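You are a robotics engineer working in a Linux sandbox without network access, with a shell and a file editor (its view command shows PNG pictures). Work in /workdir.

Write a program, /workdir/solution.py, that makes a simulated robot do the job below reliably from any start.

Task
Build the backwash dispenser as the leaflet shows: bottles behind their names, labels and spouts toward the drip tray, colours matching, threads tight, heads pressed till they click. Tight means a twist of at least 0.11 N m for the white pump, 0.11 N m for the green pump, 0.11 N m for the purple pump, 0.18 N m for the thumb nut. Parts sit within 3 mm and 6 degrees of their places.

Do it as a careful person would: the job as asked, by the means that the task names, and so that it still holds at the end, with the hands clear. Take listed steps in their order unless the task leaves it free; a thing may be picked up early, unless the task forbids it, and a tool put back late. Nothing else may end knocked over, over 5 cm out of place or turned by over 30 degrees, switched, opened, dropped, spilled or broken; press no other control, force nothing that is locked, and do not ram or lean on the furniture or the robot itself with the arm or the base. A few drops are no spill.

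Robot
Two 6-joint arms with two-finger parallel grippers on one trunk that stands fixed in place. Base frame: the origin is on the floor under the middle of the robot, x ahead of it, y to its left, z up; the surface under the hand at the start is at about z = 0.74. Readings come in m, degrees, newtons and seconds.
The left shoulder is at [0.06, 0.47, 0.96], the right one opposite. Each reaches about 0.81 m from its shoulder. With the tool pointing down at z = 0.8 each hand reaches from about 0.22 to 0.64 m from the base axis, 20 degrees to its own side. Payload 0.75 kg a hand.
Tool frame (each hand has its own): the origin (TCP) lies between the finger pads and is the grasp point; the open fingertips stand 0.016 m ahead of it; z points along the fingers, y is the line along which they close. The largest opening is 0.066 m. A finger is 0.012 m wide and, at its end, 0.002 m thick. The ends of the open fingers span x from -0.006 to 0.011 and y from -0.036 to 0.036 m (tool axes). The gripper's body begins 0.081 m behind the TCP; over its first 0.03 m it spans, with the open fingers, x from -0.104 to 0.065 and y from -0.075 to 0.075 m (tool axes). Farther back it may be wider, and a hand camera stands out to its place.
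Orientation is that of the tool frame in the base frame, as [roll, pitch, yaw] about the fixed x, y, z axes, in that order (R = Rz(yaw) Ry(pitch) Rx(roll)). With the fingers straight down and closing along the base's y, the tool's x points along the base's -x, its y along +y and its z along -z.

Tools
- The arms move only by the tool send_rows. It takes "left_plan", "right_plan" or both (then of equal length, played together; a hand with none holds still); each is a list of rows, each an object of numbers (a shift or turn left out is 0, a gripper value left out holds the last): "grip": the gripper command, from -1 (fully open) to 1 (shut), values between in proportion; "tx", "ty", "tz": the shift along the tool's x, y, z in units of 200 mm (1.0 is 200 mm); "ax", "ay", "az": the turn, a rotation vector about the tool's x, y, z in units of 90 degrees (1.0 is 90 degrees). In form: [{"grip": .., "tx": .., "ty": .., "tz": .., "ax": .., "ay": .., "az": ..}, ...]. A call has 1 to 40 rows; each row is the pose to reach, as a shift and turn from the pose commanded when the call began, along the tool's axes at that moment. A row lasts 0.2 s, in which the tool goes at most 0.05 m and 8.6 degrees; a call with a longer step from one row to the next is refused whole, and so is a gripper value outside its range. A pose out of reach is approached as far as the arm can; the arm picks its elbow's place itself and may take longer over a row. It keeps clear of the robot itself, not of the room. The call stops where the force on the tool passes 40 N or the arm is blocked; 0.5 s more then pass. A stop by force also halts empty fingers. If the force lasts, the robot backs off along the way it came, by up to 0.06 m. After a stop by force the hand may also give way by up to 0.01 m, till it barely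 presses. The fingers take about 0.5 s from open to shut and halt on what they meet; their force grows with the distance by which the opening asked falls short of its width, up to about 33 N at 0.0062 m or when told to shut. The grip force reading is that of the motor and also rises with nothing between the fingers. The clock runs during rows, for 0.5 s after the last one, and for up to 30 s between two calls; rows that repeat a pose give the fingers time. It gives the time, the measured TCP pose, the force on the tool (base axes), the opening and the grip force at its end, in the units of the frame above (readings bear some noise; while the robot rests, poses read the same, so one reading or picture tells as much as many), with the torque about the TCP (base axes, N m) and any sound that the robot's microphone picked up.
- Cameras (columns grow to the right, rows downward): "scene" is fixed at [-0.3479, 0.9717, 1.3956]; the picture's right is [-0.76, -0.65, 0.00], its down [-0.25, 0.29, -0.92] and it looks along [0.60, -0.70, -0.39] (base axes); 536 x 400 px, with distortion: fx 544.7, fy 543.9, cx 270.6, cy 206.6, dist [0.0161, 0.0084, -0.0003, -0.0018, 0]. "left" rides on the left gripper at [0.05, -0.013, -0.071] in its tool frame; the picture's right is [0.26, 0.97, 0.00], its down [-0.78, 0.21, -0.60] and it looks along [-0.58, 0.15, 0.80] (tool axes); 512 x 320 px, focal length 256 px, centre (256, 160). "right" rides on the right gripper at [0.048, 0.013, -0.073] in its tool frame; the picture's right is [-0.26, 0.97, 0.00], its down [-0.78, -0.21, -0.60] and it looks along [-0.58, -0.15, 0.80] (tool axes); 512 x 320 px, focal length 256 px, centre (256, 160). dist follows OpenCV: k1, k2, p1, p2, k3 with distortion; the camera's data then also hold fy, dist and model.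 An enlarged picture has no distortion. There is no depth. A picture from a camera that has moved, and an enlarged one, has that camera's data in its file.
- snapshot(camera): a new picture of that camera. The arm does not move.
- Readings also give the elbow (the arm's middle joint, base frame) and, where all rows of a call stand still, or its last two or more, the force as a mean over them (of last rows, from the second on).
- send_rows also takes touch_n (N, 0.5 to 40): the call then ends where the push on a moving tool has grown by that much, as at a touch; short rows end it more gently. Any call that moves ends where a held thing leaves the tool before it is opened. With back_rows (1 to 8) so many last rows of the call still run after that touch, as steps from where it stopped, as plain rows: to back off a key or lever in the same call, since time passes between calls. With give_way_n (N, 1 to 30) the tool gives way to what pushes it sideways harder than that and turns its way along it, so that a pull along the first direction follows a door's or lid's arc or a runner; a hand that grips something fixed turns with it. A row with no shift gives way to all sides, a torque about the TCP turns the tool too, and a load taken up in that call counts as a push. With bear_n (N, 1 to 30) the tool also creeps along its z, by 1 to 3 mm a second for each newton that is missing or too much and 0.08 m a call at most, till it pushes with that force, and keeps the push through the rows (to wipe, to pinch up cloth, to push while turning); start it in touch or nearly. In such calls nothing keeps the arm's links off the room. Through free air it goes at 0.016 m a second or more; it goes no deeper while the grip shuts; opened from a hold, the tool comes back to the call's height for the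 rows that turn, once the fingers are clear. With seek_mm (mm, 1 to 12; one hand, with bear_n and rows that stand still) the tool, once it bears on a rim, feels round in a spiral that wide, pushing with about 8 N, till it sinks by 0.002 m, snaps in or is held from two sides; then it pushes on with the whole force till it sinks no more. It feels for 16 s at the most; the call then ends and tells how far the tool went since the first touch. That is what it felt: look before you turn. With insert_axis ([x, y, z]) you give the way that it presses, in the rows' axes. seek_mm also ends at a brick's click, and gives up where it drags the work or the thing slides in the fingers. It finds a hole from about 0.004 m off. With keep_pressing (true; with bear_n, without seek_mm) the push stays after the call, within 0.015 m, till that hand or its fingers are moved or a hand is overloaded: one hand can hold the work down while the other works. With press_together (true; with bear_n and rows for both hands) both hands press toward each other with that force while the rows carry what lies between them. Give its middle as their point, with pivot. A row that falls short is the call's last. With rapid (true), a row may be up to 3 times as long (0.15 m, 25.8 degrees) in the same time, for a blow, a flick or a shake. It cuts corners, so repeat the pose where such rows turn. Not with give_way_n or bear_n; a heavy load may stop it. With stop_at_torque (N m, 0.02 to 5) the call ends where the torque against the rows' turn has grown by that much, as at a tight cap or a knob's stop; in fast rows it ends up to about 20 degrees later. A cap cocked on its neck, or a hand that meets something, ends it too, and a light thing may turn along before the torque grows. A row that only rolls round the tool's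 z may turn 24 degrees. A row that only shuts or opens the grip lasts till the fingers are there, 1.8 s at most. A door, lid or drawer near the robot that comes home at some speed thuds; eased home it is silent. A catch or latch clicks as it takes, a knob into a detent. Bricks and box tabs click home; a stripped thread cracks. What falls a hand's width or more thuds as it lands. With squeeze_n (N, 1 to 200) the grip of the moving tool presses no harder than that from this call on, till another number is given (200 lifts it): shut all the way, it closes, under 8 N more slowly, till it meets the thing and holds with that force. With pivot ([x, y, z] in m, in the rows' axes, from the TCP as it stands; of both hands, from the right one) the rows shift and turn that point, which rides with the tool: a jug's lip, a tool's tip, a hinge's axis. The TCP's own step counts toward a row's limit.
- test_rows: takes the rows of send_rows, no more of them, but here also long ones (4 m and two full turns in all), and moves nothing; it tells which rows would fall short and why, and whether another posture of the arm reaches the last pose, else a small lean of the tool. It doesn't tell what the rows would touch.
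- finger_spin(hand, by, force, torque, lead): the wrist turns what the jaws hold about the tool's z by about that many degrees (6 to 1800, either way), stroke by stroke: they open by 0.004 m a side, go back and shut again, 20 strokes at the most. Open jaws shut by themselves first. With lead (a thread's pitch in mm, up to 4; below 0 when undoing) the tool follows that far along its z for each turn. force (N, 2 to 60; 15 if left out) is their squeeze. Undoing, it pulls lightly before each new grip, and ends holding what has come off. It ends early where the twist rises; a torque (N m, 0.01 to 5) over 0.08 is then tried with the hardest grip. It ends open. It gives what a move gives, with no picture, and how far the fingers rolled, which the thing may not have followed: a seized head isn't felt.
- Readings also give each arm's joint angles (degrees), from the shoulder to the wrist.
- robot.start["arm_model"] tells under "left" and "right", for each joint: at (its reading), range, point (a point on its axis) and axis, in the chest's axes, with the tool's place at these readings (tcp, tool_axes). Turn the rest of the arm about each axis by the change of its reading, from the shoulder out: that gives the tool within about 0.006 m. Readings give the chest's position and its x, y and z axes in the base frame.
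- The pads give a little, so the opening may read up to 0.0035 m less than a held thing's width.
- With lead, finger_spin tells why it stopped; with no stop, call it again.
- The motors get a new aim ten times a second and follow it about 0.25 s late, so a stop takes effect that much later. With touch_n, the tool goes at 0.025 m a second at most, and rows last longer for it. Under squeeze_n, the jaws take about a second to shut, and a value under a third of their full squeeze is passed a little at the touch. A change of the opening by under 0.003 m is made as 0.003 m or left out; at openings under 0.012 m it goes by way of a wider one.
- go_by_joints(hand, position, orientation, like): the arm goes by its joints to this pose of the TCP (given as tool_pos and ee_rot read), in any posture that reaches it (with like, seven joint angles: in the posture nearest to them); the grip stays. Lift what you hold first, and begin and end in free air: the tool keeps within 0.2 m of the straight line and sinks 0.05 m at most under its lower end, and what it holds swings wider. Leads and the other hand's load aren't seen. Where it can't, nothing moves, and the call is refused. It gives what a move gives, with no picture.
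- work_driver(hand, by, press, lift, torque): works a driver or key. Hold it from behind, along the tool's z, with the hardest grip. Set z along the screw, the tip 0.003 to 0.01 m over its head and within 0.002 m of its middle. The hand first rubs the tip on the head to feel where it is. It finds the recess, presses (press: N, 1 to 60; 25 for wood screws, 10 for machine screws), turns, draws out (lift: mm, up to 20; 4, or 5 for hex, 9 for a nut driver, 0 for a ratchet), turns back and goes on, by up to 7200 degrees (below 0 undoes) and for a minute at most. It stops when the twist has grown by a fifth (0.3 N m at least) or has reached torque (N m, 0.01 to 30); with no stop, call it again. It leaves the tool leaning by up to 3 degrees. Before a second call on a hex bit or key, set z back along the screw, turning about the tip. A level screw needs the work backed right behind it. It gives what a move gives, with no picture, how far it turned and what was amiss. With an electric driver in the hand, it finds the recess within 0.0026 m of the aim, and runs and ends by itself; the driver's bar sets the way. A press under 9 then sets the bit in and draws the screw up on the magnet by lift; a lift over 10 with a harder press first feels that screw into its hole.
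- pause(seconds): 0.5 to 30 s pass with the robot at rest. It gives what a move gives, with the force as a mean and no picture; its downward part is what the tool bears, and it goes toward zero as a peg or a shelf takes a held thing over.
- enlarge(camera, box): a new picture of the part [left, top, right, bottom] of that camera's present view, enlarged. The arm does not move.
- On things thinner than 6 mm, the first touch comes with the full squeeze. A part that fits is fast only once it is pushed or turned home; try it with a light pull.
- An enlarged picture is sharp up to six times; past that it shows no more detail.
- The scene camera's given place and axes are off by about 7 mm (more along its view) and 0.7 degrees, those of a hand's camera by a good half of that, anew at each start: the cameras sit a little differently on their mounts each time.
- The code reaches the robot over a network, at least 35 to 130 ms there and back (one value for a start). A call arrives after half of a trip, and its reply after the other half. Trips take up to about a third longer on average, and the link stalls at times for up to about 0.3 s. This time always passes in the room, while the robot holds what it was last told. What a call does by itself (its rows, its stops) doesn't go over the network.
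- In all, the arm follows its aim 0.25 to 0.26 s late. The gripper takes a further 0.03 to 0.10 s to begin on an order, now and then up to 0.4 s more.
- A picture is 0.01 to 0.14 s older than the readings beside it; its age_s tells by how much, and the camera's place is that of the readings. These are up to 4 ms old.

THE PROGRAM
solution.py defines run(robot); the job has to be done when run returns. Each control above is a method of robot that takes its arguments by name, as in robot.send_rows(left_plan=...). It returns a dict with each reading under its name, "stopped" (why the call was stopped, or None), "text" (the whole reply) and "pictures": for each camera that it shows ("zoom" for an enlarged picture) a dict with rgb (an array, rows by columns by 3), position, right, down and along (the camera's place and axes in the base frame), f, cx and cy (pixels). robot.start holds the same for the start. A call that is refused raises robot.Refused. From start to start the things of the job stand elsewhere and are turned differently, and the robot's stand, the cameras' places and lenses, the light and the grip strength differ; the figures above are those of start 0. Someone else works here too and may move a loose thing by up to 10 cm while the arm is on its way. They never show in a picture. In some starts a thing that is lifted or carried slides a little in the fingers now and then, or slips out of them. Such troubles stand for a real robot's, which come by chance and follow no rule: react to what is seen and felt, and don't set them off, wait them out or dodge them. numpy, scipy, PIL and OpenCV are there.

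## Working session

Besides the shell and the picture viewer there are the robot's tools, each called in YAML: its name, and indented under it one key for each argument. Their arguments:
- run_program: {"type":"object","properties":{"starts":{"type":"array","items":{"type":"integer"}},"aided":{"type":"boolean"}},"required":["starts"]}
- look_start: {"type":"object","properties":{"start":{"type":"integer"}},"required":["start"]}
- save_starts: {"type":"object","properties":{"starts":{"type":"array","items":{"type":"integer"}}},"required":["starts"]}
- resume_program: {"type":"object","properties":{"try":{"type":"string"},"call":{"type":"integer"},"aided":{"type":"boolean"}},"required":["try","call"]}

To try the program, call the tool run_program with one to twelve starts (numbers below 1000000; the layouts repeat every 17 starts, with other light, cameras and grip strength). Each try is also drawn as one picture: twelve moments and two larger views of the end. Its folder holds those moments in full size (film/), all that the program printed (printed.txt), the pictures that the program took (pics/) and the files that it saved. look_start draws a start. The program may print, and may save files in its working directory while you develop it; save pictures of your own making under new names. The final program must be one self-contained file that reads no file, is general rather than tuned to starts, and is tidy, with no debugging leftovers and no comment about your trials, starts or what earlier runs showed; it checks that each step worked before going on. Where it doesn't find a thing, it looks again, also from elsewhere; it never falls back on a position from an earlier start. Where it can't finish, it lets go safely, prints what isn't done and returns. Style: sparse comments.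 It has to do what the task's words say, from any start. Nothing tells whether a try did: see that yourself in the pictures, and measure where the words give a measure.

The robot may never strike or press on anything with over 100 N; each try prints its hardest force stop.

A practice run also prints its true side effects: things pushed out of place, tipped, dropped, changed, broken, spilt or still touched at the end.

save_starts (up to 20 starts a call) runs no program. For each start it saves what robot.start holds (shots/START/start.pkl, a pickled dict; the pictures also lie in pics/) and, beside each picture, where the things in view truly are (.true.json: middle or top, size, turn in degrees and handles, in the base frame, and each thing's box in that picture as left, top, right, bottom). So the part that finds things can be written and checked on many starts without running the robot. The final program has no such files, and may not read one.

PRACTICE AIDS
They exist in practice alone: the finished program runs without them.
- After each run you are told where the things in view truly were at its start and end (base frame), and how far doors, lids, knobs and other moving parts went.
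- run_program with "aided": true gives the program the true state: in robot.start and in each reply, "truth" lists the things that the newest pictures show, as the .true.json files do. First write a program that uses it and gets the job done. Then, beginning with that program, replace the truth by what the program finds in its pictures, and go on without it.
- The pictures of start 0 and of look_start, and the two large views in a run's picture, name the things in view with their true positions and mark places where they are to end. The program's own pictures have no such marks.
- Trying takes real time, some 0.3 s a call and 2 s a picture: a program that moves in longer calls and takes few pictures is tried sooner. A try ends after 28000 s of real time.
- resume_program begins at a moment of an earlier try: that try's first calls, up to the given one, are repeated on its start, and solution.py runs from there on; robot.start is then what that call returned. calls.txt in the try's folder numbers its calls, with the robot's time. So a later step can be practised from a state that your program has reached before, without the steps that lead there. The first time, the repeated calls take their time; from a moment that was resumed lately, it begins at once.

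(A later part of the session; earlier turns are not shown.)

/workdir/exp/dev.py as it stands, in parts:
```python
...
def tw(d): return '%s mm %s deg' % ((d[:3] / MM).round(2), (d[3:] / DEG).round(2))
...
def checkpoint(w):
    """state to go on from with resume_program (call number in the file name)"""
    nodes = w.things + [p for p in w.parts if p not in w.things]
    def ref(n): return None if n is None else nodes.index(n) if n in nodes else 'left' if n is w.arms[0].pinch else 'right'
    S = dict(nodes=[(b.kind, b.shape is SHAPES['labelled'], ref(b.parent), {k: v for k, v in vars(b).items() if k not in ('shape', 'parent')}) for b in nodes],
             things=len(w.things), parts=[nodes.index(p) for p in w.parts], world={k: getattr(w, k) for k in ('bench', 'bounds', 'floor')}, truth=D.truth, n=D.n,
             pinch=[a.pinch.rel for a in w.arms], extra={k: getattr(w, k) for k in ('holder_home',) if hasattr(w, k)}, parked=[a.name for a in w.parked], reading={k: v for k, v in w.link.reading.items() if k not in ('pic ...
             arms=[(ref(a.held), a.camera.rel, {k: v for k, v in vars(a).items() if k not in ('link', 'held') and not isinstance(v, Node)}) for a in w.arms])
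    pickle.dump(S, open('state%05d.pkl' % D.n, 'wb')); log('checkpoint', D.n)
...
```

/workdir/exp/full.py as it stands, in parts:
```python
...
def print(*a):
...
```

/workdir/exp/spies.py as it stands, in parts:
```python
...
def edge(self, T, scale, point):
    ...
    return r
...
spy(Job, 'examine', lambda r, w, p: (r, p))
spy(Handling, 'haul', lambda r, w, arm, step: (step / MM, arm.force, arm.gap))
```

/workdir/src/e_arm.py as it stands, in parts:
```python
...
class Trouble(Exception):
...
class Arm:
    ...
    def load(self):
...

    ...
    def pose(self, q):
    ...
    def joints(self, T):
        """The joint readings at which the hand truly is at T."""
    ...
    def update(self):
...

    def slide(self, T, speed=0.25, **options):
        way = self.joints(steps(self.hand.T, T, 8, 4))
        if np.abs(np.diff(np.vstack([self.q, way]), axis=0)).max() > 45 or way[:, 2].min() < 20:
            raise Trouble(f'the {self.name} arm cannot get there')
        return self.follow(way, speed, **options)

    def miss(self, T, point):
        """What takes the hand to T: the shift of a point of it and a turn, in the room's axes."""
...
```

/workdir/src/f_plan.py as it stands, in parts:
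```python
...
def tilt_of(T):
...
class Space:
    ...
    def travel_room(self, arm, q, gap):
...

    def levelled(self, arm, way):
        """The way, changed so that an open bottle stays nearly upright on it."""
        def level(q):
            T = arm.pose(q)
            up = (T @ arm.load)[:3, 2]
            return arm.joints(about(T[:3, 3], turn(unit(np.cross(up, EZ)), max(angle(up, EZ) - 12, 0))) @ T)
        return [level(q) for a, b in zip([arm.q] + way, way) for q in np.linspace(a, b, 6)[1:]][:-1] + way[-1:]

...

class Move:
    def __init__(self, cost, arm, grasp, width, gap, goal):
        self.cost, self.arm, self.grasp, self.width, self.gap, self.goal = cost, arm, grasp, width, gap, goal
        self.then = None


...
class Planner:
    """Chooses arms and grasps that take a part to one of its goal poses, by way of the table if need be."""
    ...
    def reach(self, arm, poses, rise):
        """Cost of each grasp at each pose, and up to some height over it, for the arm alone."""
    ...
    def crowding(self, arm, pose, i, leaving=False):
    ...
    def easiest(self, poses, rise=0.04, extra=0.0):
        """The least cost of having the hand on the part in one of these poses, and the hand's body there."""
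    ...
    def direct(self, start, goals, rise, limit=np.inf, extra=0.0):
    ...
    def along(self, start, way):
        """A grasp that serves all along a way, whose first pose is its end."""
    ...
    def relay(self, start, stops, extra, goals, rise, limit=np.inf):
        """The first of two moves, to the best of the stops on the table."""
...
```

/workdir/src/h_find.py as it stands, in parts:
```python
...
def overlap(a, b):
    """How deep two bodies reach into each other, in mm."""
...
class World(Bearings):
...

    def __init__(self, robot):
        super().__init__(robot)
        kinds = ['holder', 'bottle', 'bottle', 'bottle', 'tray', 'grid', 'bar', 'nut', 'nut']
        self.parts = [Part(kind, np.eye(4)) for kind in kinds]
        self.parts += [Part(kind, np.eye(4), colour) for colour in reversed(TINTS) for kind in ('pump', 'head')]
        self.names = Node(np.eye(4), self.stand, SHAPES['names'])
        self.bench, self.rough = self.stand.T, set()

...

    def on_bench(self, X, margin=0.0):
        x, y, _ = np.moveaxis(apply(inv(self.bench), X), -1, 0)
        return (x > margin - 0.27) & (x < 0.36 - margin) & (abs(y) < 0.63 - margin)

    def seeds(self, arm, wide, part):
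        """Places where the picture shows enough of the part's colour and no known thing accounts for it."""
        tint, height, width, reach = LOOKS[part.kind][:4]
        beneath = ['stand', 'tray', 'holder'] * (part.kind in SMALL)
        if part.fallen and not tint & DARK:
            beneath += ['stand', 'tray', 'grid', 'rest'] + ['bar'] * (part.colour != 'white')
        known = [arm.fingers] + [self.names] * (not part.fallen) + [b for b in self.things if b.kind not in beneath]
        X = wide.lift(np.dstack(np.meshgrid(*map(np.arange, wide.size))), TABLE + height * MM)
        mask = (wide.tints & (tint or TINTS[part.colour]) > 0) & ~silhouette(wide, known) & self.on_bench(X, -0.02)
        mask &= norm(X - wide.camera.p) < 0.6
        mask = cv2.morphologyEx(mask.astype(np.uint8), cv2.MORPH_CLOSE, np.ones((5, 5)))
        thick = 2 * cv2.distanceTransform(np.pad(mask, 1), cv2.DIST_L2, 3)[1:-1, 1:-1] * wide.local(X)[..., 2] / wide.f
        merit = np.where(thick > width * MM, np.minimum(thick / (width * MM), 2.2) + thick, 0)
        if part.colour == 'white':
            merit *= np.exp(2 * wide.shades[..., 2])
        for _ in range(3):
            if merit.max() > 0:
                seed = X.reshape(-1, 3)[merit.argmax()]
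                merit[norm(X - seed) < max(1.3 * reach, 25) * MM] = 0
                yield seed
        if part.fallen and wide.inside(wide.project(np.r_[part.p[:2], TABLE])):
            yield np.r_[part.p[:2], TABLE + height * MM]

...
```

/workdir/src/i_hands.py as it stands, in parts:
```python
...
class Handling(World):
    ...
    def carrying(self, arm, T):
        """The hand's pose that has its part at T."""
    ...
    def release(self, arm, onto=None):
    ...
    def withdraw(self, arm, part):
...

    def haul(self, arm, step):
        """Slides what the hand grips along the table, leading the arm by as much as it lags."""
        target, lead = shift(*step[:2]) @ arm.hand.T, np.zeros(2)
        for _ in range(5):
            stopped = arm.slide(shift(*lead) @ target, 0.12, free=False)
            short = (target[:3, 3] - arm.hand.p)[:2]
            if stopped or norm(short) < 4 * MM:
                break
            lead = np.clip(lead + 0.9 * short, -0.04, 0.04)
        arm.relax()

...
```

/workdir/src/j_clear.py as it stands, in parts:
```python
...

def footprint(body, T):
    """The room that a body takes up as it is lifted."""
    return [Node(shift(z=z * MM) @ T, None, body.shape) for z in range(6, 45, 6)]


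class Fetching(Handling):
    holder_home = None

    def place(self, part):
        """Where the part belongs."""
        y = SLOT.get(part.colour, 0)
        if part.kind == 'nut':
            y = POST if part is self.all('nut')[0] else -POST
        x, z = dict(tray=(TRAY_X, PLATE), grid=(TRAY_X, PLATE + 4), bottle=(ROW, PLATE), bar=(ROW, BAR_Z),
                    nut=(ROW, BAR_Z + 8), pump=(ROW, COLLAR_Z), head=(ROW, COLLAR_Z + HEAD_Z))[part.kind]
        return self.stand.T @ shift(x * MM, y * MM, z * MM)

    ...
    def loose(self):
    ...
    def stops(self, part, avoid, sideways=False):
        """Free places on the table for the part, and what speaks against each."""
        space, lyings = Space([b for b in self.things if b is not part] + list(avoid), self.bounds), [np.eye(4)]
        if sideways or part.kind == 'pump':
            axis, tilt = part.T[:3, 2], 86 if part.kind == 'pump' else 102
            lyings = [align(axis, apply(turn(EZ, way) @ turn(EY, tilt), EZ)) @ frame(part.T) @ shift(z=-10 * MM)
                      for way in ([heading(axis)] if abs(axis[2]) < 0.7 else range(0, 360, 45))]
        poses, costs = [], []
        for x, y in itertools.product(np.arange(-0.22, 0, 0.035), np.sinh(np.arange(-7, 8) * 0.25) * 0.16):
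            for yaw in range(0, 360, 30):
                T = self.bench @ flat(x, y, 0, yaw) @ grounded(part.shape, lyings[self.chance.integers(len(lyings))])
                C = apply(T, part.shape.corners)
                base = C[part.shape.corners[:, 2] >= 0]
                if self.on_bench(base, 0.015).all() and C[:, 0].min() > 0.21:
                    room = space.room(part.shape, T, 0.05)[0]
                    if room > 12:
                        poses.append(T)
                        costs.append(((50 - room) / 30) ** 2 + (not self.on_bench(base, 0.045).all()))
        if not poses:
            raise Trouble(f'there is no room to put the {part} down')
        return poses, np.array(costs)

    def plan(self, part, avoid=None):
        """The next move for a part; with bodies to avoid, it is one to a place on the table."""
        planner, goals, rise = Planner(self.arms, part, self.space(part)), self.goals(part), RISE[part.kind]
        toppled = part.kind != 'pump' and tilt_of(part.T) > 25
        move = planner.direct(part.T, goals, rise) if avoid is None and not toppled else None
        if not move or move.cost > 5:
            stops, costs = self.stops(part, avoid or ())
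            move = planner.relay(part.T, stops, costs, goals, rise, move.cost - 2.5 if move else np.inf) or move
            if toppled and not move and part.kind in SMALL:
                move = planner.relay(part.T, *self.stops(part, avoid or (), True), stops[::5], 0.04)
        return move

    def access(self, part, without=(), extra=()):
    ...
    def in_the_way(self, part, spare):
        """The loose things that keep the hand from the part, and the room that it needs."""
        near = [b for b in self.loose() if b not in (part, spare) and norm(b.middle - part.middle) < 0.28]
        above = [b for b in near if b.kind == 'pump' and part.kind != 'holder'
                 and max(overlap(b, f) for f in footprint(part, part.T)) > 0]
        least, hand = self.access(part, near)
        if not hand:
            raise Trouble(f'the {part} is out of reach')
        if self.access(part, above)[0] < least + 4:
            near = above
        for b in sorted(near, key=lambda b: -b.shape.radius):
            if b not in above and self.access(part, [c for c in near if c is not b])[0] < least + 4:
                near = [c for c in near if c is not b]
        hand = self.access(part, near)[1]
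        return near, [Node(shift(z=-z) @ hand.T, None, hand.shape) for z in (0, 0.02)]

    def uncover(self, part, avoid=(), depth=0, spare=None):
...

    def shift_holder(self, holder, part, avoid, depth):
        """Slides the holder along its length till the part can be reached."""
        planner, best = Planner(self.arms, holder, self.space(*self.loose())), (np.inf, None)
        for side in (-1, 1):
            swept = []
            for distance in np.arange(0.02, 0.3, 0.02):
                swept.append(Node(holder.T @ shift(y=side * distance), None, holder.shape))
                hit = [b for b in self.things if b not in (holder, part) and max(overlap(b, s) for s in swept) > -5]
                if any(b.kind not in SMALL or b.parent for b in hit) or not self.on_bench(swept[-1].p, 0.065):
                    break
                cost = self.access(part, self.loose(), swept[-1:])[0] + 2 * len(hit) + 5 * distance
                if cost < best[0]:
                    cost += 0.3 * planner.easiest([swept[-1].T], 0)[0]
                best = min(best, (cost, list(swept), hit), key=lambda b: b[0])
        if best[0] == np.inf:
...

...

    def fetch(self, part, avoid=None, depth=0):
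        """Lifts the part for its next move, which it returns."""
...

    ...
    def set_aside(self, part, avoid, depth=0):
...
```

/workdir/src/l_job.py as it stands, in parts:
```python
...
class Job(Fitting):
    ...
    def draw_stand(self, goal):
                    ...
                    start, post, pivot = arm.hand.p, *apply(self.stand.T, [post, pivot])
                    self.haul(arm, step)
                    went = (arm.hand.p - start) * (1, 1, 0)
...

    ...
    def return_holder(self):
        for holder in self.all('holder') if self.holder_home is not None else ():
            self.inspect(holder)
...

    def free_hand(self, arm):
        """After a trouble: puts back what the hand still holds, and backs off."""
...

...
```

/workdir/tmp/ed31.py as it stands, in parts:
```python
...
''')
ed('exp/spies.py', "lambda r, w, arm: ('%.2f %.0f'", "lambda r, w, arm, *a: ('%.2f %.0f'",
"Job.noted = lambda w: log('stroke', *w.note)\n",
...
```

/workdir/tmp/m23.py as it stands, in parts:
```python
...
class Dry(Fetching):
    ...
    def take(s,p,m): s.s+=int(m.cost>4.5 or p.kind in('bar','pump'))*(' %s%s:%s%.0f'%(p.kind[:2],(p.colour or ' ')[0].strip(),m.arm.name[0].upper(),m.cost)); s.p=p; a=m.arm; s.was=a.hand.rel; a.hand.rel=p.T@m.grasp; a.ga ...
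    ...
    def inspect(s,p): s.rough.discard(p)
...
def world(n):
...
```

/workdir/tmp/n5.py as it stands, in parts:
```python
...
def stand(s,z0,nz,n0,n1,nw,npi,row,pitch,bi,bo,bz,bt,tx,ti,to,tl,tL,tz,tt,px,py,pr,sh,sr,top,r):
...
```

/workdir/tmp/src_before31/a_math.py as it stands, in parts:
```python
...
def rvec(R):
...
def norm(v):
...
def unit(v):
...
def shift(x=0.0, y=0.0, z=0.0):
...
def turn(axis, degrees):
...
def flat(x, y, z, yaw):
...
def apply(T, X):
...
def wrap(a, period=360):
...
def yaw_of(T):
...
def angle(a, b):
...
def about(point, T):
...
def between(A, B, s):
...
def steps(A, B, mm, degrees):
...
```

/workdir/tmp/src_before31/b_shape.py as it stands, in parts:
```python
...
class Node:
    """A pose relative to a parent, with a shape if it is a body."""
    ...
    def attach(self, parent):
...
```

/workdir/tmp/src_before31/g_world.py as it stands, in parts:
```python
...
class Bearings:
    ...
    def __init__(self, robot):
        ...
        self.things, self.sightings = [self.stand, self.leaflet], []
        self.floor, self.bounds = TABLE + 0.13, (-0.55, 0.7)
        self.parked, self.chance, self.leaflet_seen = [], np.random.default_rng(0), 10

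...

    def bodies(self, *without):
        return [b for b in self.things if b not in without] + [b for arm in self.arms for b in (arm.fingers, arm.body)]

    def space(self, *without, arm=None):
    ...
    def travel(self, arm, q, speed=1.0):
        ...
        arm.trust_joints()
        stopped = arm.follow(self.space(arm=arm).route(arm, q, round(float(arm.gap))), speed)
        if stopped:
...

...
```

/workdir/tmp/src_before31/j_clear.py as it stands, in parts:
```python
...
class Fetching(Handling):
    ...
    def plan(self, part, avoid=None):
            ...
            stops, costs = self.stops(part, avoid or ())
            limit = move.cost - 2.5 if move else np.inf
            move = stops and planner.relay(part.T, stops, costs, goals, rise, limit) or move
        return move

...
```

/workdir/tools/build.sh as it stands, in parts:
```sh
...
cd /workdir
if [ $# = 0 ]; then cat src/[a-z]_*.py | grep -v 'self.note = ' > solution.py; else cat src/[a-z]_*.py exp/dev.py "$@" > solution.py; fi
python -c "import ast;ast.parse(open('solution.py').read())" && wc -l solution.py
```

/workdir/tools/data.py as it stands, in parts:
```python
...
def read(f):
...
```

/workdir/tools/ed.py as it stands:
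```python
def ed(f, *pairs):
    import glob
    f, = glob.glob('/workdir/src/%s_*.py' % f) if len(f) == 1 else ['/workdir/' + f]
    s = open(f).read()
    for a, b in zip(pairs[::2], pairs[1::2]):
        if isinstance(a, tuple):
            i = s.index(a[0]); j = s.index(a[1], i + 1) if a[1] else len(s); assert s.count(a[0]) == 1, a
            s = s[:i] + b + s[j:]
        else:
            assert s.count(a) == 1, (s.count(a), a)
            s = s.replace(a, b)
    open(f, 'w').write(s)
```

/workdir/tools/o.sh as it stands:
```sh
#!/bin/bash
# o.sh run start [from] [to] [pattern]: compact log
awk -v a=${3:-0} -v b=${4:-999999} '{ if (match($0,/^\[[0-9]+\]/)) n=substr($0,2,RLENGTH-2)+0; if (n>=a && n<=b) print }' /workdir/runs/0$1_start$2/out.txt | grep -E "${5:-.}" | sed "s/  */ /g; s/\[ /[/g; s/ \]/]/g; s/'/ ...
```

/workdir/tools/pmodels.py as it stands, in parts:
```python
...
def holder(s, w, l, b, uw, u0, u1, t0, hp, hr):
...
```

View /workdir/tmp/a.png

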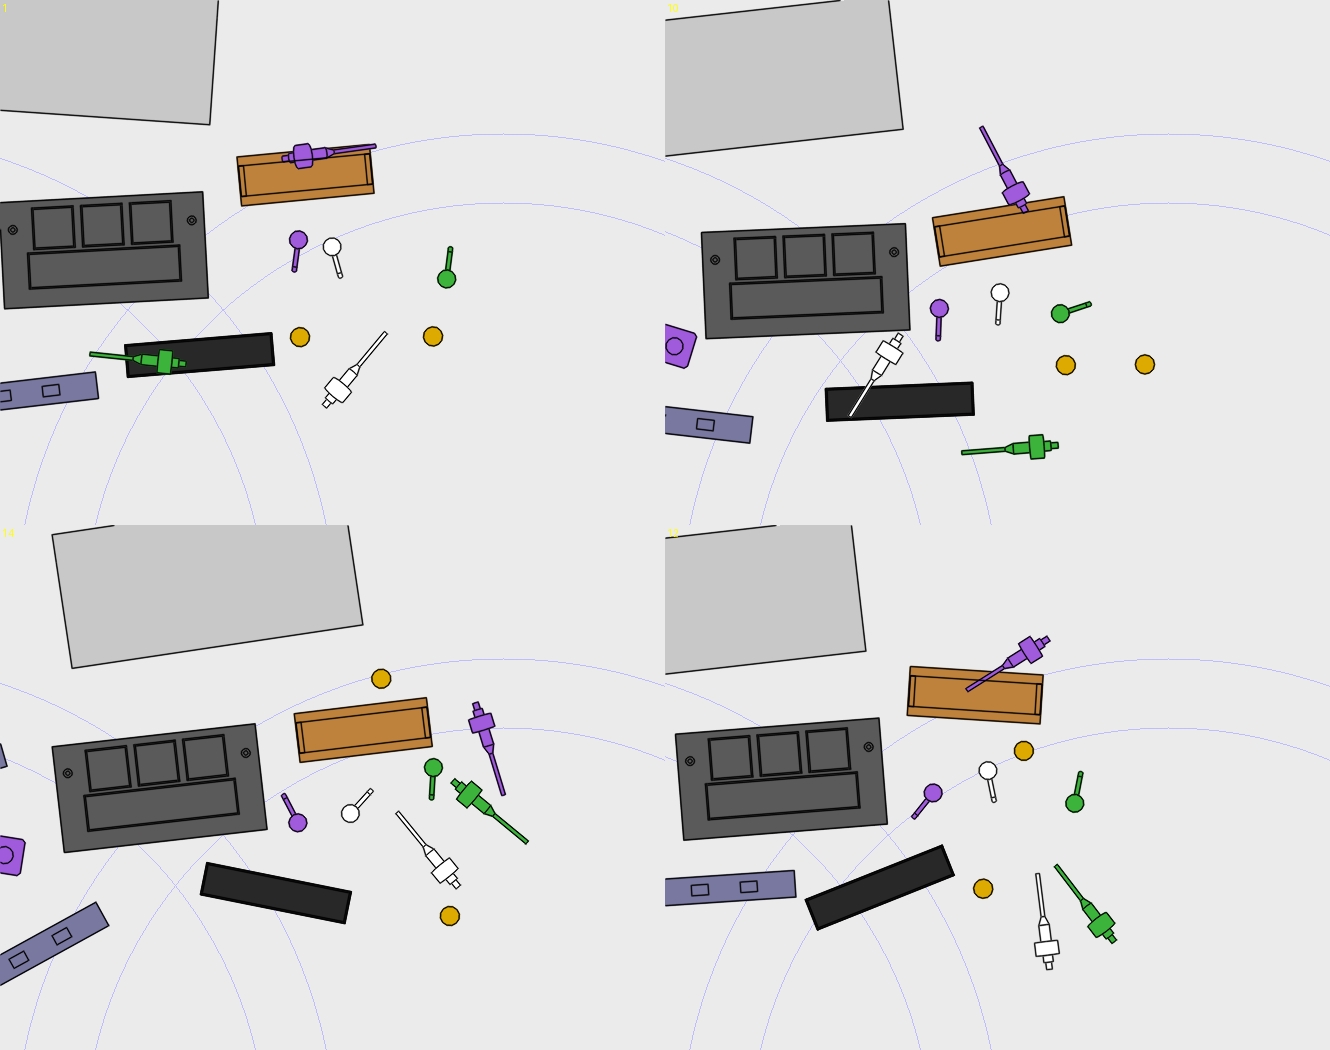

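```bash
cd /workdir && cat > tmp/ed32.py <<'E'
from ed import ed
ed('f', ('''    def along(''', '''    def relay('''), '''    def along(self, way):
        """A grasp that serves all along a way."""
        best = None
        for arm in self.arms:
            bound = self.reach(arm, way, 0).max(0)
            bound[np.abs(np.diff(arm.joints(np.array(way)[:, None] @ self.G), axis=0)).max((0, 2)) > 60] = np.inf
            for i in np.argsort(bound):
                if bound[i] >= (best.cost if best else np.inf):
                    break
                cost = bound[i] + max(self.crowding(arm, T, i) for T in way)
                if cost < (best.cost if best else np.inf):
                    best = Move(cost, arm, self.G[i], self.width[i], int(self.gap[i]), way[-1])
        return best

''')
E
PYTHONPATH=tools python tmp/ed32.py; cat > tmp/m33.py <<'E'
import sys; A=sys.argv[1:]; sys.argv=sys.argv[:1]
exec(open('tmp/m25.py').read())
for n in map(int,A):
    w=world(n); holder,=w.all('holder')
    for p in w.parts:
        if p.kind in('tray','grid','bottle','bar'): p.T=w.place(p); p.attach(w.stand)
    for part in w.loose():
        if part is holder: continue
        others=[b for b in w.loose() if b is not holder]
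        c0,c1=w.access(part,w.loose())[0],w.access(part,others)[0]
        if c1<c0+4: continue
        rides=part.kind=='pump' and part.p[2]>TABLE+.021 and overlap(part,holder)>-3
        print(n,part,'%.1f %.1f'%(c0,c1),rides,'ov %.1f'%overlap(part,holder)); home=part.T; pl=Planner(w.arms,holder,w.space(*w.loose()))
        ways={}
        for side in (-1,1):
            ways['slide%+d'%side]=[holder.T@shift(y=side*d) for d in np.arange(.02,.3,.02)]
            for pv in pm(.04): ways['swing%+d%+.2f'%(side,pv)]=[holder.T@about((0,pv,0),turn(EZ,side*a)) for a in range(10,91,10)]
        for k,way in ways.items():
            out=[]
            for i,T in enumerate(way):
                s=Node(T,None,holder.shape)
                if max(overlap(b,s) for b in w.things if b.kind not in SMALL and b is not holder)>-5: break
                if rides: part.T=T@inv(holder.T)@home
                elif 'swing' in k and overlap(part,s)>max(overlap(part,holder),-3)+1: break
                c=w.access(part,w.loose(),[s])[0]; part.T=home
                if c<np.inf: m=pl.along([holder.T]+way[:i+1]); out.append('%d:%.0f/%s'%(i+1,c,m and '%.0f'%m.cost))
            if out: print('   ',k,*out)
E
(python tmp/m33.py 1 2 4 6 7 8 9 > tmp/o1.txt 2>&1 & python tmp/m33.py 10 11 12 13 14 15 16 > tmp/o2.txt 2>&1; wait); cat tmp/o1.txt tmp/o2.txt
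```

```text
1 purple pump 6.9 12.5 True ov 3.8
    slide-1 5:16/3 7:12/3 8:10/4 9:8/6 10:7/6 11:7/6
    swing-1-0.04 1:7/1 9:13/None
    swing-1+0.04 1:6/1 2:6/1 3:8/1 7:12/None 8:10/None 9:8/None
    slide+1 1:10/1 2:9/1
    swing+1-0.04 2:6/2 3:5/2 4:5/5 5:7/None
    swing+1+0.04 2:9/4
2 purple pump 0.7 21.8 False ov 2.2
    slide-1 6:10/1 7:4/1 8:2/1 9:1/1 10:1/2 11:1/2 12:1/3 13:1/4 14:1/6
    swing-1+0.04 5:12/1 6:11/1
    swing+1-0.04 2:18/2 6:20/None 8:15/None 9:13/None
4 purple pump 0.1 15.7 False ov -18.7
    swing-1-0.04 1:5/1 2:4/1 3:4/1 4:4/1
    slide+1 1:8/1 2:6/1 3:4/1 4:4/1 5:3/1 6:1/1 7:0/1 8:0/1 9:0/1 10:0/1 11:0/2 12:0/2 13:0/4 14:0/5
    swing+1-0.04 1:13/1 2:13/1 3:13/4 4:9/None
    swing+1+0.04 1:8/1 2:4/1 3:2/3 4:1/None 5:1/None 6:1/None 7:1/None 8:1/None 9:3/None
6 green pump 0.0 4.8 True ov -0.2
    slide-1 1:5/1 2:5/1 3:4/1 4:4/1 5:4/1 6:4/1 7:4/2 8:4/3 9:3/5 10:3/8 11:12/None 12:12/None 13:12/None 14:11/None
    swing-1-0.04 1:4/1 2:4/2 3:4/5 4:10/5 5:5/5 6:5/5 7:4/5 8:3/5 9:3/5
    swing-1+0.04 1:4/1 2:4/1 3:4/2 4:3/5 5:3/5 6:3/5 7:3/5 8:3/5 9:3/5
    slide+1 1:5/1 2:4/1
    swing+1-0.04 1:5/1 2:4/3 3:3/None 4:3/None 5:5/None 6:5/None 7:3/None 8:3/None 9:3/None
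    swing+1+0.04 1:6/1 2:7/3 3:7/None 4:6/None 5:9/None 6:4/None 7:4/None 8:6/None 9:5/None
7 purple pump 0.3 inf False ov -11.3
    slide-1 6:9/1 7:4/2 8:1/2 9:1/4 10:0/5 11:0/7 12:0/None 13:0/None 14:0/None
    swing-1+0.04 4:14/4 5:4/4 6:3/4 7:2/4 8:3/4 9:9/4
    swing+1-0.04 3:13/None 4:12/None 5:12/None 6:11/None 7:10/None
8 purple pump 5.6 inf False ov -4.8
    slide-1 4:12/1 5:6/1 6:6/1 7:6/2 8:6/2 9:6/3 10:6/4 11:6/6 12:6/7 13:6/8 14:6/8
    swing-1-0.04 4:15/3 5:9/3 6:7/3 7:6/5 8:6/None 9:6/None
    swing+1-0.04 6:7/6 7:7/8 8:7/8 9:7/8
9 purple pump 0.9 inf True ov 1.2
    slide-1 3:15/1 4:14/1 5:12/1 6:10/1 7:7/1 8:6/1 9:5/1 10:5/1 11:5/2 12:4/2 13:4/4 14:4/5
    swing-1+0.04 8:16/3 9:11/6
    swing+1-0.04 3:9/6 4:4/None 5:3/None 6:3/None 7:3/None 8:3/None 9:3/None
    swing+1+0.04 4:11/None 5:7/None 6:4/None 7:3/None 8:3/None 9:3/None
10 purple pump 0.4 inf False ov -1.1
    slide-1 9:20/7 10:11/11 11:2/None 12:0/None 13:0/None 14:0/None
    swing-1+0.04 8:10/7 9:4/9
11 white pump 4.7 inf False ov -18.7
    slide-1 9:5/8 10:5/8 11:5/8 12:5/8 13:5/None 14:5/None
12 purple pump 8.9 inf False ov 2.7
    slide-1 2:10/1 3:9/1 4:9/2 5:9/2 6:9/3
    swing-1-0.04 5:9/4 6:9/None 7:9/None 8:9/None 9:9/None
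    slide+1 9:19/None 10:19/None 11:19/None 12:19/None 13:19/None 14:19/None
13 white pump 0.2 4.5 False ov -13.6
    slide-1 1:6/1 2:12/1 3:21/1 4:21/2 5:9/2 6:15/3 7:14/5 8:13/6 9:13/12 10:21/None 11:9/None 12:7/None 13:5/None 14:4/None
    swing-1-0.04 1:5/1 2:5/4 3:5/11 4:5/None 5:5/None 6:5/None 7:5/None 8:5/None 9:5/None
    swing-1+0.04 1:5/1 2:1/1 3:1/3 4:0/13 5:0/None 6:0/None 7:0/None 8:0/None 9:0/None
    slide+1 1:5/1 2:1/1 3:0/1
    swing+1-0.04 1:5/2 2:5/None 3:5/None 4:5/None 5:5/None 6:5/None 7:5/None 8:5/None 9:5/None
    swing+1+0.04 1:4/3 2:4/None 3:2/None 4:1/None 5:0/None 6:0/None 7:0/None 8:0/None 9:0/None
13 nut 6.5 inf False ov -10.0
    slide-1 3:14/1 4:9/2 5:7/2 6:7/3 7:7/5 8:6/6 9:6/12 10:6/None 11:6/None 12:6/None 13:6/None 14:6/None
    swing-1-0.04 6:9/None 7:9/None 8:7/None 9:7/None
    swing+1-0.04 4:7/None 5:7/None 6:7/None 7:7/None 8:7/None 9:7/None
14 nut 2.4 inf False ov -21.3
    slide-1 10:3/7 11:2/7 12:2/7 13:2/7 14:2/7
    swing-1+0.04 6:5/7 7:3/7 8:2/7 9:2/7
15 green pump 0.1 4.4 False ov -7.8
    slide-1 1:4/1 2:5/1 3:5/1 4:5/1 5:3/2 6:3/2 7:3/3 8:2/5 9:1/7 10:0/None 11:0/None 12:0/None 13:0/None 14:0/None
    swing-1-0.04 1:5/1 2:7/5
    swing-1+0.04 1:4/1 2:4/1 3:3/5 4:3/7 5:2/7 6:3/7 7:3/7 8:4/7 9:4/7
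    slide+1 1:5/1 2:5/1 3:5/1
    swing+1-0.04 1:4/1 2:5/7 3:5/None 4:6/None 5:7/None 6:9/None
    swing+1+0.04 1:6/1
15 nut 0.3 inf False ov -43.6
    slide-1 4:1/1 5:1/2 6:0/2 7:0/3 8:0/5 9:0/7 10:0/None 11:0/None 12:0/None 13:0/None 14:0/None
    swing-1+0.04 2:9/1 3:4/5 4:2/7 5:1/7 6:1/7 7:6/7 8:8/7
    swing+1-0.04 1:11/1 2:3/7 3:1/None 4:2/None 5:1/None 6:1/None 7:1/None 8:1/None 9:1/None
16 green pump 2.7 inf False ov -32.4
    slide+1 4:12/2 5:8/2 6:3/2 7:3/2 8:3/2 9:3/3 10:3/3 11:3/4 12:3/6 13:3/None 14:3/None
    swing+1+0.04 3:10/None 4:6/None 5:4/None 6:4/None 7:8/None 8:8/None 9:8/None
```

```bash
cd /workdir && cat > tmp/ed33.py <<'E'
from ed import ed
ed('e', '''    def slide(self, T, speed=0.25, **options):
        way = self.joints(steps(self.hand.T, T, 8, 4))
''', '''    def slide(self, T, speed=0.25, via=(), **options):
        way = self.joints([S for A, B in zip([self.hand.T, *via], [*via, T]) for S in steps(A, B, 8, 4)])
''')
ed('f', ('''    def levelled(''', '''class Move'''), '''    def steadied(self, arm, way, slack):
        """The way, changed so that what the hand holds goes straight and tilts by at most some degrees."""
        middle, out = apply(arm.load, arm.held.shape.middle), [arm.q]
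        for a, b in zip([arm.q] + way, way):
            A, B = apply(arm.pose(a), middle), apply(arm.pose(b), middle)
            for s in np.linspace(0, 1, 4 + int(np.abs(b - a).max() / 25))[1:]:
                T = arm.pose(a + (b - a) * s)
                up = (T @ arm.load)[:3, 2]
                T = turn(unit(np.cross(up, EZ)), max(angle(up, EZ) - slack, 0)) @ T
                out.append(arm.joints(shift(*A + s * (B - A) - apply(T, middle)) @ T))
        Q = np.array(out[1:-1])
        sound = Q[:, 1].max() < 69 and Q[:, 2].min() > 28 and Q[:, 4].min() > 8 and np.abs(Q).max() < 175
        return out[1:-1] + way[-1:] if sound and np.abs(np.diff(out, axis=0)).max() < 70 else None

    def route(self, arm, goal, gap, edge):
        """Joint postures that lead to the goal through free air; loads go low, level and well in from the bench's edge."""
        poses = arm.pose(arm.q), arm.pose(goal)
        ends = [(T[:3, 3], self.travel_room(arm, q, gap) - 2) for T, q in zip(poses, (arm.q, goal))]

        def inland(T):
            return edge(apply(T @ arm.load, arm.held.shape.middle)) if arm.held else 1

        def clear(a, b, wanted, margin):
            n = int(np.abs((b - a) / (1.5, 1.5, 2, 4, 4, 6)).max()) + 1
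            for s in sorted(range(1, n + 1), key=lambda i: -(i & -i)):
                q = a + (b - a) * s / n
                T = arm.pose(q)
                need = np.min([room + norm(T[:3, 3] - p) / 0.125 * wanted for p, room in ends], axis=0)
                if inland(T) < margin or (self.travel_room(arm, q, gap) < np.minimum(need, wanted)).any():
                    return False
            return True
        slacks, margin = [180], min(0.13, *map(inland, poses)) - 0.02
        if arm.held and max(tilt_of(T @ arm.load) for T in poses) < 25:
            slacks = [10, 30] + [180] * (arm.held.kind != 'bottle')
        for wanted, margin in ((25, margin), (8, margin), (8, -1)):
            for plain in self.ways(arm, goal):
                ways = [self.steadied(arm, plain, slack) for slack in slacks] if arm.held else []
                for way in filter(None, ways + [plain] * (180 in slacks)):
                    if all(clear(a, b, wanted, margin) for a, b in zip([arm.q] + way, way)):
                        return way
        raise Trouble(f'the {arm.name} arm finds no free way')


''')
ed('g', 'round(float(arm.gap))), speed)', 'round(float(arm.gap)), self.inland), speed)',
'''        self.floor, self.bounds = TABLE + 0.13, (-0.55, 0.7)
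''', '''        self.bench, self.floor, self.bounds = self.stand.T, TABLE + 0.13, (-0.55, 0.7)
''',
'''    def bodies(self''', '''    def inland(self, X):
        """How far points are from the bench's edges."""
        x, y, _ = np.moveaxis(apply(inv(self.bench), X), -1, 0)
        return np.min([x + 0.27, 0.36 - x, 0.63 - abs(y)], axis=0)

    def bodies(self''')
ed('h', ('''    def on_bench''', '''    def seeds'''), '', '& self.on_bench(X, -0.02)', '& (self.inland(X) > -0.02)',
'self.bench, self.rough = self.stand.T, set()', 'self.rough = set()')
ed('i', ('''    def haul(''', '''            if stopped or norm'''), '''    def haul(self, arm, target, via=()):
        """Slides what the hand grips along the table, leading the arm by as much as it lags."""
        lead = np.zeros(2)
        for _ in range(5):
            stopped, via = arm.slide(shift(*lead) @ target, 0.12, via, free=False), ()
            short = (target[:3, 3] - arm.hand.p)[:2]
''')
ed('j', "self.on_bench(base, 0.015).all()", "self.inland(base).min() > 0.015",
"(not self.on_bench(base, 0.045).all())", "max(0.09 - self.inland(base).min(), 0) / 0.04",
'''    holder_home = None

''', '''    def __init__(self, robot):
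        super().__init__(robot)
        self.holder_trail = []

''',
'''        move = planner.direct(part.T, goals, rise) if avoid''', '''        move = planner.direct(part.T, goals, rise, extra=swerve(part.T, goals)) if avoid''',
'''            move = planner.relay(part.T, stops, costs, goals, rise, move.cost - 2.5 if move else np.inf) or move
''', '''            limit = move.cost - 2.5 if move else np.inf
            move = planner.relay(part.T, stops, costs + swerve(part.T, stops), goals, rise, limit) or move
''',
'''def footprint(''', '''def swerve(start, goals):
    """A cost for turning a part more than it has to be."""
    turns = np.array([norm(rvec(inv(start) @ T)) for T in goals])
    return (turns - turns.min()) / 2.5


def footprint(''',
'''[c for c in near if c is not b])[0] < least + 4:''', '''[c for c in near if c is not b])[0] < least + 4 + 2 * (b.kind == 'holder'):''',
('''    def shift_holder''', '''    def fetch('''), '''    def holder_moves(self, holder, part):
        """What the holder can sweep, sliding along its length or swinging by one end, and the things in the way."""
        slides = [[shift(y=side * d) for d in np.arange(0.02, 0.3, 0.02)] for side in pm(1)]
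        swings = [[about(y * EY, turn(EZ, side * a)) for a in range(10, 91, 10)] for side in pm(1) for y in pm(0.04)]
        others = [b for b in self.things if b not in (holder, part) and not rides(b, holder)]
        for way, pushes in zip(slides + swings, [False] * 2 + [not rides(part, holder)] * 4):
            swept = []
            for T in way:
                swept = swept + [Node(holder.T @ T, None, holder.shape)]
                hit = [b for b in others if max(overlap(b, s) for s in swept) > -8]
                if (any(b.kind not in SMALL or b.parent for b in hit) or self.inland(swept[-1].p) < 0.065
                        or pushes and overlap(part, swept[-1]) > max(overlap(part, holder), -3) + 1):
                    break
                yield swept, hit

    def shift_holder(self, holder, part, avoid, depth):
        """Moves the holder till the part can be reached."""
        planner, best, home = Planner(self.arms, holder, self.space(*self.loose())), (np.inf,), part.T
        riders = [b for b in self.loose() if rides(b, holder)]
        for swept, hit in list(self.holder_moves(holder, part)):
            motion = swept[-1].T @ inv(holder.T)
            part.T = motion @ home if part in riders else home
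            cost = self.access(part, self.loose(), swept[-2:])[0] + 1.5 * len(hit) + 0.1 * len(swept)
            part.T = home
            if cost < best[0]:
                move = planner.along([holder.T] + [s.T for s in swept])
                cost += 0.3 * (move.cost if move else 12 + planner.easiest([swept[-1].T], 0)[0])
            best = min(best, (cost, swept, hit, motion), key=lambda b: b[0])
        if best[0] == np.inf:
            raise Trouble(f'the holder cannot be got away from the {part}')
        _, swept, hit, motion = best
        for b in hit:
            if self.access(b, [c for c in self.loose() if c is not holder])[0] < 20:
                self.set_aside(b, [*avoid, *swept], depth + 1)
        self.uncover(holder, [*avoid, *swept], depth + 1, part)
        touched = [b for b in self.loose() if b is not holder and max(overlap(b, s) for s in swept) > -10]
        self.holder_trail.append(holder.T)
        self.rough.update(touched)
        self.drag(holder, swept[-1].T)
        for b in riders:
            b.T = motion @ b.T
        for b in touched:
            self.inspect(b)

    def drag(self, holder, goal):
        for _ in range(5):
            goal = min((goal, goal @ turn(EZ, 180)), key=lambda T: abs(yaw_of(inv(T) @ holder.T)))
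            planner = Planner(self.arms, holder, self.space(holder))
            moves = [(planner.along([between(holder.T, goal, share * k / 6) for k in range(7)]), share)
                     for share in (1, 0.75, 0.5, 0.3)]
            move = min(moves, key=lambda m: m[0].cost - 25 * m[1] if m[0] else np.inf)[0]
            if not move:
                break
            if self.take(holder, move):
                *via, target = [self.carrying(move.arm, between(holder.T, move.goal, k / 6)) for k in range(1, 7)]
                self.haul(move.arm, target, via)
                self.withdraw(move.arm, self.release(move.arm))
                holder.T = flat(*holder.p[:2], TABLE, yaw_of(holder.T))
            self.inspect(holder)
            if norm(holder.p - goal[:3, 3]) < 0.022 and abs(wrap(yaw_of(inv(goal) @ holder.T), 180)) < 8:
                return
        raise Trouble('the holder does not go where it should')

''',
'''class Fetching(''', '''def rides(part, holder):
    """Whether the part's bulk rests on the holder's foot."""
    x, y, z = apply(inv(holder.T) @ part.T, 10 * MM * EZ) / MM
    return part.kind in SMALL and abs(x) < 39 and abs(y) < 99 and z > (21 if part.kind == 'pump' else 16)


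class Fetching(''')
ed('l', 'self.haul(arm, step)', 'self.haul(arm, shift(*step[:2]) @ arm.hand.T)',
('''        for holder in self.all('holder') if self''', '''    def free_hand'''), '''        while self.holder_trail:
            holder, = self.all('holder')
            self.inspect(holder)
            self.drag(holder, self.holder_trail[-1])
            self.holder_trail.pop()

''')
ed('exp/spies.py', "lambda r, w, arm, step: (step / MM, arm.force", "lambda r, w, arm, T, *a: (tw(arm.miss(T, (0, 0, 0))), arm.force")
ed('exp/dev.py', "('holder_home',)", "('holder_trail',)")
E
PYTHONPATH=tools python tmp/ed33.py; grep -n on_bench src/*.py;  W=170 tools/o.sh 31 76 1575 1612 'sight|STEP|PRINT'; W=170 tools/o.sh 31 78 590 645 ; W=170 tools/o.sh 31 79 190 300 'sight|sink|wiggle|plan|take|STEP'
```

```text
[1590] sight [-0.43 -0.42 7.06 0.09 0.06 0.16] sc 0.92 F [-3.8 3. 7.7] err [-1.3 0.7 0.8] tilt 0
[1598] sight [-0.39 -0.13 1.23 0.58 -0.04 -0.47] sc 0.81 F [5.9 -3.8 0.3] err [-1.4 1. 0.9] tilt 0
[1598] STEP install (white head,) True ([0.557, 0.148, 0.901], [0.892, 0.911], -84.0, 0) clock 2406.6 real 2692
[1598] STEP push_home (white head,) True ([0.557, 0.148, 0.901], [0.892, 0.911], -84.0, 0) clock 2406.6 real 2692
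[1605] sight [-0.8 1.1 0.66 -0.25 1. -84.98] sc 0.83 F [2.4 -0.8 1.9] err [-1.8 1.2 0.9] tilt 0
[1608] sight [-6.96 -8.64 -7.36 -0.01 -1.01 0.64] sc 0.73 F [2.4 -0.8 1.9] err [-6.8 -8.6 -8.] tilt 0
[1608] PRINT Not done: the white head is off its place.
[1611] sight [0.33 1.41 -0.41 1.23 0.48 -19.99] sc 0.93 F [2.4 -0.8 1.9] err [-0.7 3.4 -0.3] tilt 0
[590] stroke -120 0.08 False tz 0.07 went -120 [35.9 127.9 119.4] 26.599999999999998
[593] find_hand ([-0.12 -0.25 -0.08] mm [-0.08 0.06 0.] deg, stand 0.86/13 nut 0.88/17 bottle 0.89/13 bar 0.82/12)
[595] stroke -120 0.08 False tz 0.05 went -120 [35.9 127.8 119.1] 26.599999999999998
[598] find_hand ([-0.18 -0.03 0.34] mm [-0.06 0.03 0.01] deg, stand 0.86/13 nut 0.88/17 bottle 0.91/13 bar 0.81/12)
[601] stroke -120 0.08 False tz 0.05 went -120 [35.9 127.8 118.7] 26.599999999999998
[604] find_hand ([0.09 -0.29 -0.14] mm [0.05 -0.06 0.03] deg, stand 0.90/12 nut 0.89/17 bottle 0.90/12 bar 0.84/12)
[608] stroke -120 0.08 False tz 0.08 went -120 [36. 127.8 118.3] 26.599999999999998
[611] find_hand ([0.1 0.26 0.03] mm [0.01 0.05 -0.02] deg, stand 0.80/13 nut 0.92/17 bottle 0.92/13 bar 0.81/12)
[613] stroke -120 0.08 False tz 0.05 went -120 [36. 127.7 118.] 26.599999999999998
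[616] find_hand ([-0.28 -0.05 0.1] mm [-0.06 -0.01 0.03] deg, stand 0.79/13 nut 0.90/17 bottle 0.90/13 bar 0.79/12)
[618] stroke -120 0.08 False tz 0.06 went -120 [36.1 127.6 117.7] 26.599999999999998
[621] find_hand ([0.1 0.05 0.3] mm [-0.06 0.04 0.03] deg, stand 0.92/13 nut 0.90/17 bottle 0.92/14 bar 0.81/12)
[623] stroke -120 0.08 False tz 0.06 went -120 [36.1 127.6 117.4] 26.599999999999998
[626] find_hand ([0.01 -0.18 0.09] mm [0.04 0.05 0.] deg, stand 0.74/13 nut 0.92/17 bottle 0.92/13 bar 0.78/12)
[628] * send_rows stopped in row 8 (left hand): the torque grew by the amount asked; the commanded pose is n None
[628] stroke -120 0.08 True tz -0.11 went -48 [36.1 127.5 117.] 26.599999999999998
[631] find_hand ([0.05 0.08 -0.15] mm [0.06 -0.1 0.04] deg, nut 0.91/17 bottle 0.90/9 bar 0.84/13)
[634] PRINT Trouble: the fingers miss the nut.
[634] stroke < screw < persist
[637] wrench (nut, left, lean 15, np.int64(120), ([-34., 51., 46., 13., 77., -66.]), array([-25., 50., 46., -14., 76., 67.]))
[639] find_hand ([-1.45 -1.84 0.19] mm [0.28 -0.07 0.05] deg, nut 0.92/18 bottle 0.92/11 bar 0.83/14)
[641] find_hand ([0.05 -0.1 -0.76] mm [0.03 -0.01 0.07] deg, stand 0.75/12 nut 0.93/17 bottle 0.91/12 bar 0.83/14)
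[643] find_hand ([0.03 -0.15 0.89] mm [-0.02 0.08 0.04] deg, stand 0.86/13 nut 0.92/17 bottle 0.92/13 bar 0.78/12)
[205] sink False [1. 0.7 5.5 0.3 1.1 -0.1] [-4.9 -3.4 6.7]
[206] wiggle (([0.7, -0.1, 5.3, 0.1, 1.6, -0.4]), array([-1.1, -0.7, 10.4]))
[212] sink False [1. 0.7 5.9 1.2 0.7 -0.3] [-1.3 -0.8 9.6]
[213] wiggle (([1. , -0.8, 5.1, 0.2, 0.9, -0.3]), array([0.7, -0.3, 9.5]))
[216] sight [-1.18 0.16 7.63 -3.61 0.21 -0.22] sc 0.93 F [0.7 -0.3 9.5] err [-0.2 -0.7 0.7] tilt 4
[223] sight [-1.26 0.42 6.81 -3.64 0.21 -0.1] sc 0.90 F [-1.1 0.5 -1.9] err [-0.4 -0.8 -0.1] tilt 4
[232] sight [-0.96 0.32 7.07 -3.99 -0.08 -0.03] sc 0.84 F [-6.7 3. 0.1] err [-0.5 -1. 0.2] tilt 4
[241] sight [-1.51 -0.8 7.05 -3.92 0.82 -0.04] sc 0.87 F [-5.4 -2.3 0.5] err [-0.2 -0.4 0.2] tilt 4
[245] plan ==== grid right cost 1.9 direct grasp [6. 35. 29.3] yaw 180.0 tilt 160.0 lean 21/20 q [40. 50. 65. -13. 47. -139.] [41. 52. 62. -16. 51. -138.]
[252] take (True, grid, gap 23.0 of 24.0, [1.81 -0.09 -0.1] mm [0.22 0.07 -0.05] deg)
[261] sight [2.38 -2.06 40.64 0. -4.01 0.36] sc 0.78 F [-6.3 -4.9 -0.3] err [-0.3 -0.4 -0.2] tilt 2
[265] sight [-3.44 -0.62 23.78 -0.25 2.06 -0.06] sc 0.78 F [5.7 5.2 -2.2] err [0. -0.8 0.9] tilt 2
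[284] sink True [0.6 -0.1 -0.1 -0.3 -1. -0.1] [-7.4 -6.9 2.7]
[284] sink True [0.6 -0.1 -0.1 -0.3 -1. -0.1] [-7.4 -6.9 2.7]
[287] sight [0.48 -0.36 1.88 1.77 -5.67 -0.33] sc 0.83 F [-7.4 -6.9 2.7] err [0.3 -0.2 2.] tilt 1
[294] sight [-0.46 -0.8 -0.2 0.17 -0.66 -0.26] sc 0.89 F [5. 4.4 -0.9] err [-0. -0.4 -0.] tilt 0
[294] STEP install (grid,) True ([0.547, -0.074, 0.771], [0.756, 0.786], 93.0, 0) clock 395.7 real 327
[294] plan ==== purple bottle left cost 1.0 relay grasp [-3.1 -2.6 115.5] yaw 40.0 tilt 172.5 lean 8/8 q [-33. 42. 66. -9. 66. -128.] [-55. 42. 66. 5. 73. 82.]
```

```bash
cd /workdir && python - <<'E'
import pickle
L=pickle.load(open('/workdir/runs/031_start78/log.pkl','rb'))['calls']
for c in L[626:637]: print(c['n'],c['name'],c['opt'],c.get('clock'),c.get('left_tool_pos'),c.get('left_finger_gap'),c.get('left_grasp_force'))
L=pickle.load(open('/workdir/runs/031_start72/log.pkl','rb'))['calls']
for c in L[161:165]: print(c['n'],c['name'],c['opt'],c.get('clock'),c.get('left_tool_pos'),c.get('left_finger_gap'))
E
for s in 68 76 79 81; do echo "== $s"; W=110 tools/o.sh 31 $s 0 9999 'stroke -(25|30) ' | awk '{printf "%s/%s/%s/%s ", $4,substr($5,1,1),$7,$9; if ($4=="None") print $12}'; done; for s in 68 69 76 78 79 81 82; do echo $s $(grep -c 'sink False' runs/031_start$s/out.txt) $(grep -c 'sink True' runs/031_start$s/out.txt) $(grep -c 'track (False' runs/031_start$s/out.txt)  $(grep -c 'take (False' runs/031_start$s/out.txt) $(grep -c 'recheck (False' runs/031_start$s/out.txt) $(grep STEP runs/031_start$s/out.txt | awk '{gsub(/[\[\]]/,"",$1); printf "%s%d ", substr($3,1,1), $1-l; l=$1}'); done
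```

```text
627 send_rows {'left_plan': 1, 'squeeze_n': 10} 925.9 [0.5752, 0.1739, 0.8783] 0.0266 9.7
628 send_rows {'left_plan': 18, 'stop_at_torque': 0.08} 929.6 [0.5752, 0.1747, 0.8788] 0.0266 9.5
629 send_rows {'left_plan': 1, 'squeeze_n': 200} 930.9 [0.5754, 0.1757, 0.8789] 0.0356 0.0
630 send_rows {'left_plan': 9} 933.3 [0.5817, 0.1722, 0.8943] 0.0356 0.0
631 snapshot {'camera': 'left'} None None None None
632 send_rows {'left_plan': 1} 934.2 [0.5809, 0.1721, 0.8914] 0.0353 0.0
633 send_rows {'left_plan': 1} 935.0 [0.581, 0.1722, 0.8912] 0.0353 0.0
634 send_rows {'left_plan': 1, 'squeeze_n': 200} 936.0 [0.5798, 0.1733, 0.8906] 0.0 19.6
635 send_rows {'left_plan': 2, 'squeeze_n': 200} 938.0 [0.5795, 0.1729, 0.8911] 0.0101 0.0
636 send_rows {'left_plan': 9} 940.4 [0.5626, 0.1661, 0.9271] 0.0101 0.0
637 send_rows {'left_plan': 1, 'squeeze_n': 200} 941.5 [0.5633, 0.1653, 0.9314] 0.0659 0.1
162 send_rows {'left_plan': 9} 226.2 [0.3782, 0.1783, 0.8145] 0.0129
163 snapshot {'camera': 'left'} None None None
164 send_rows {'left_plan': 40} 230.9 [0.3642, 0.0651, 0.9696] 0.0
165 send_rows {'left_plan': 2, 'squeeze_n': 200} 232.3 [0.3642, 0.065, 0.9696] 0.0232
== 68
0.21/T/-0.17/-7 0.21/T/-0.27/-8 None/F/0.45/-24 114.9]
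0.21/T/-0.24/-2 0.21/T/-0.23/-2 None/F/0.43/-24 114.9]
0.18/T/0.02/-8 0.18/T/-0.04/-1 None/F/0.32/-24 122.1]
0.18/T/-0.02/-2 0.18/T/-0.04/-1 None/F/0.15/-25 121.7]
0.18/T/-0.04/-14 0.18/T/-0.06/-9 None/F/0.35/-24 121.5]
== 76
None/F/0.07/-30 122.5]
0.21/T/-0.15/-10 0.21/T/-0.35/-3 None/F/0.39/-24 116.9]
0.21/T/-0.05/-22 0.21/T/-0.21/-2 None/F/0.28/-25 115.7]
0.18/T/-0.02/-12 0.18/T/-0.09/-2 None/F/0.47/-24 122.3]
0.18/T/-0.02/-24 0.18/T/-0.07/-0 None/F/0.33/-25 121.9]
0.18/T/0.00/-12 0.18/T/-0.06/-1 None/F/0.38/-25 122.8]
== 79
0.21/T/-0.25/-0 0.21/T/-0.19/-3 None/F/0.30/-24 115.1]
0.21/T/-0.04/-23 0.21/T/-0.07/-2 None/F/0.22/-25 117.1]
0.18/T/-0.06/-15 0.18/T/-0.06/-13 None/F/0.46/-24 122.2]
None/F/0.12/-30 128.8]
0.18/T/-0.02/-6 0.18/T/-0.05/-0 None/F/0.40/-24 122.4]
0.18/T/0.00/-13 0.18/T/0.00/-1 None/F/0.43/-24 121.8]
== 81
0.21/T/-0.04/-5 0.21/T/-0.19/-1 None/F/0.20/-25 115.7]
0.21/T/-0.10/-8 0.21/T/-0.34/-1 None/F/0.37/-24 115.8]
0.18/T/-0.04/-4 0.18/T/-0.04/-6 None/F/0.45/-24 122.]
0.18/T/0.01/-11 0.18/T/-0.04/-3 None/F/0.33/-25 122.3]
0.18/T/-0.01/-5 0.18/T/-0.03/-1 None/F/0.41/-24 122.2]
68 26 6 0 0 0 e125 c15 i46 i144 i40 i39 i55 t19 i61 i68 i49 s117 s208 i62 s96 i60 s92 i66 s65 i69 p0 i58 p0 i72 p0 r28 r0 r4
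69 16 6 0 0 2 e105 c0 i65 i58 i39 i40 i113 t32 i66 i66 i50 s95 s225 i61 s63 i55 r18 r4
76 22 6 0 0 0 e115 c0 i64 i56 i38 i49 i36 t0 i45 i67 i49 s97 s309 i75 s71 i98 s102 i61 s57 i74 p0 i70 p0 i65 p0 r28 r20 r4
78 10 8 0 0 0 e112 c0 i60 i55 i51 i40 i39 t0 i55 i66 i49 s140 s160 i61 s75 i37 r3 r4
79 22 10 0 0 0 e117 c0 i48 i129 i63 i92 i39 t18 i49 i64 i51 s133 s150 i59 s72 i62 s62 i94 s84 i69 p0 i58 p0 i55 p0 r28 r20 r4
81 18 10 0 0 0 e112 c0 i64 i50 i38 i44 i40 t0 i47 i100 i51 s101 s182 i63 s69 i63 s91 i60 s58 i72 p0 i71 p0 i69 p0 r28 r20 r4
82 8 8 0 0 0 e142 c0 i43 i77 i101 i38 i42 t32 i46 i53 r3 r4
```

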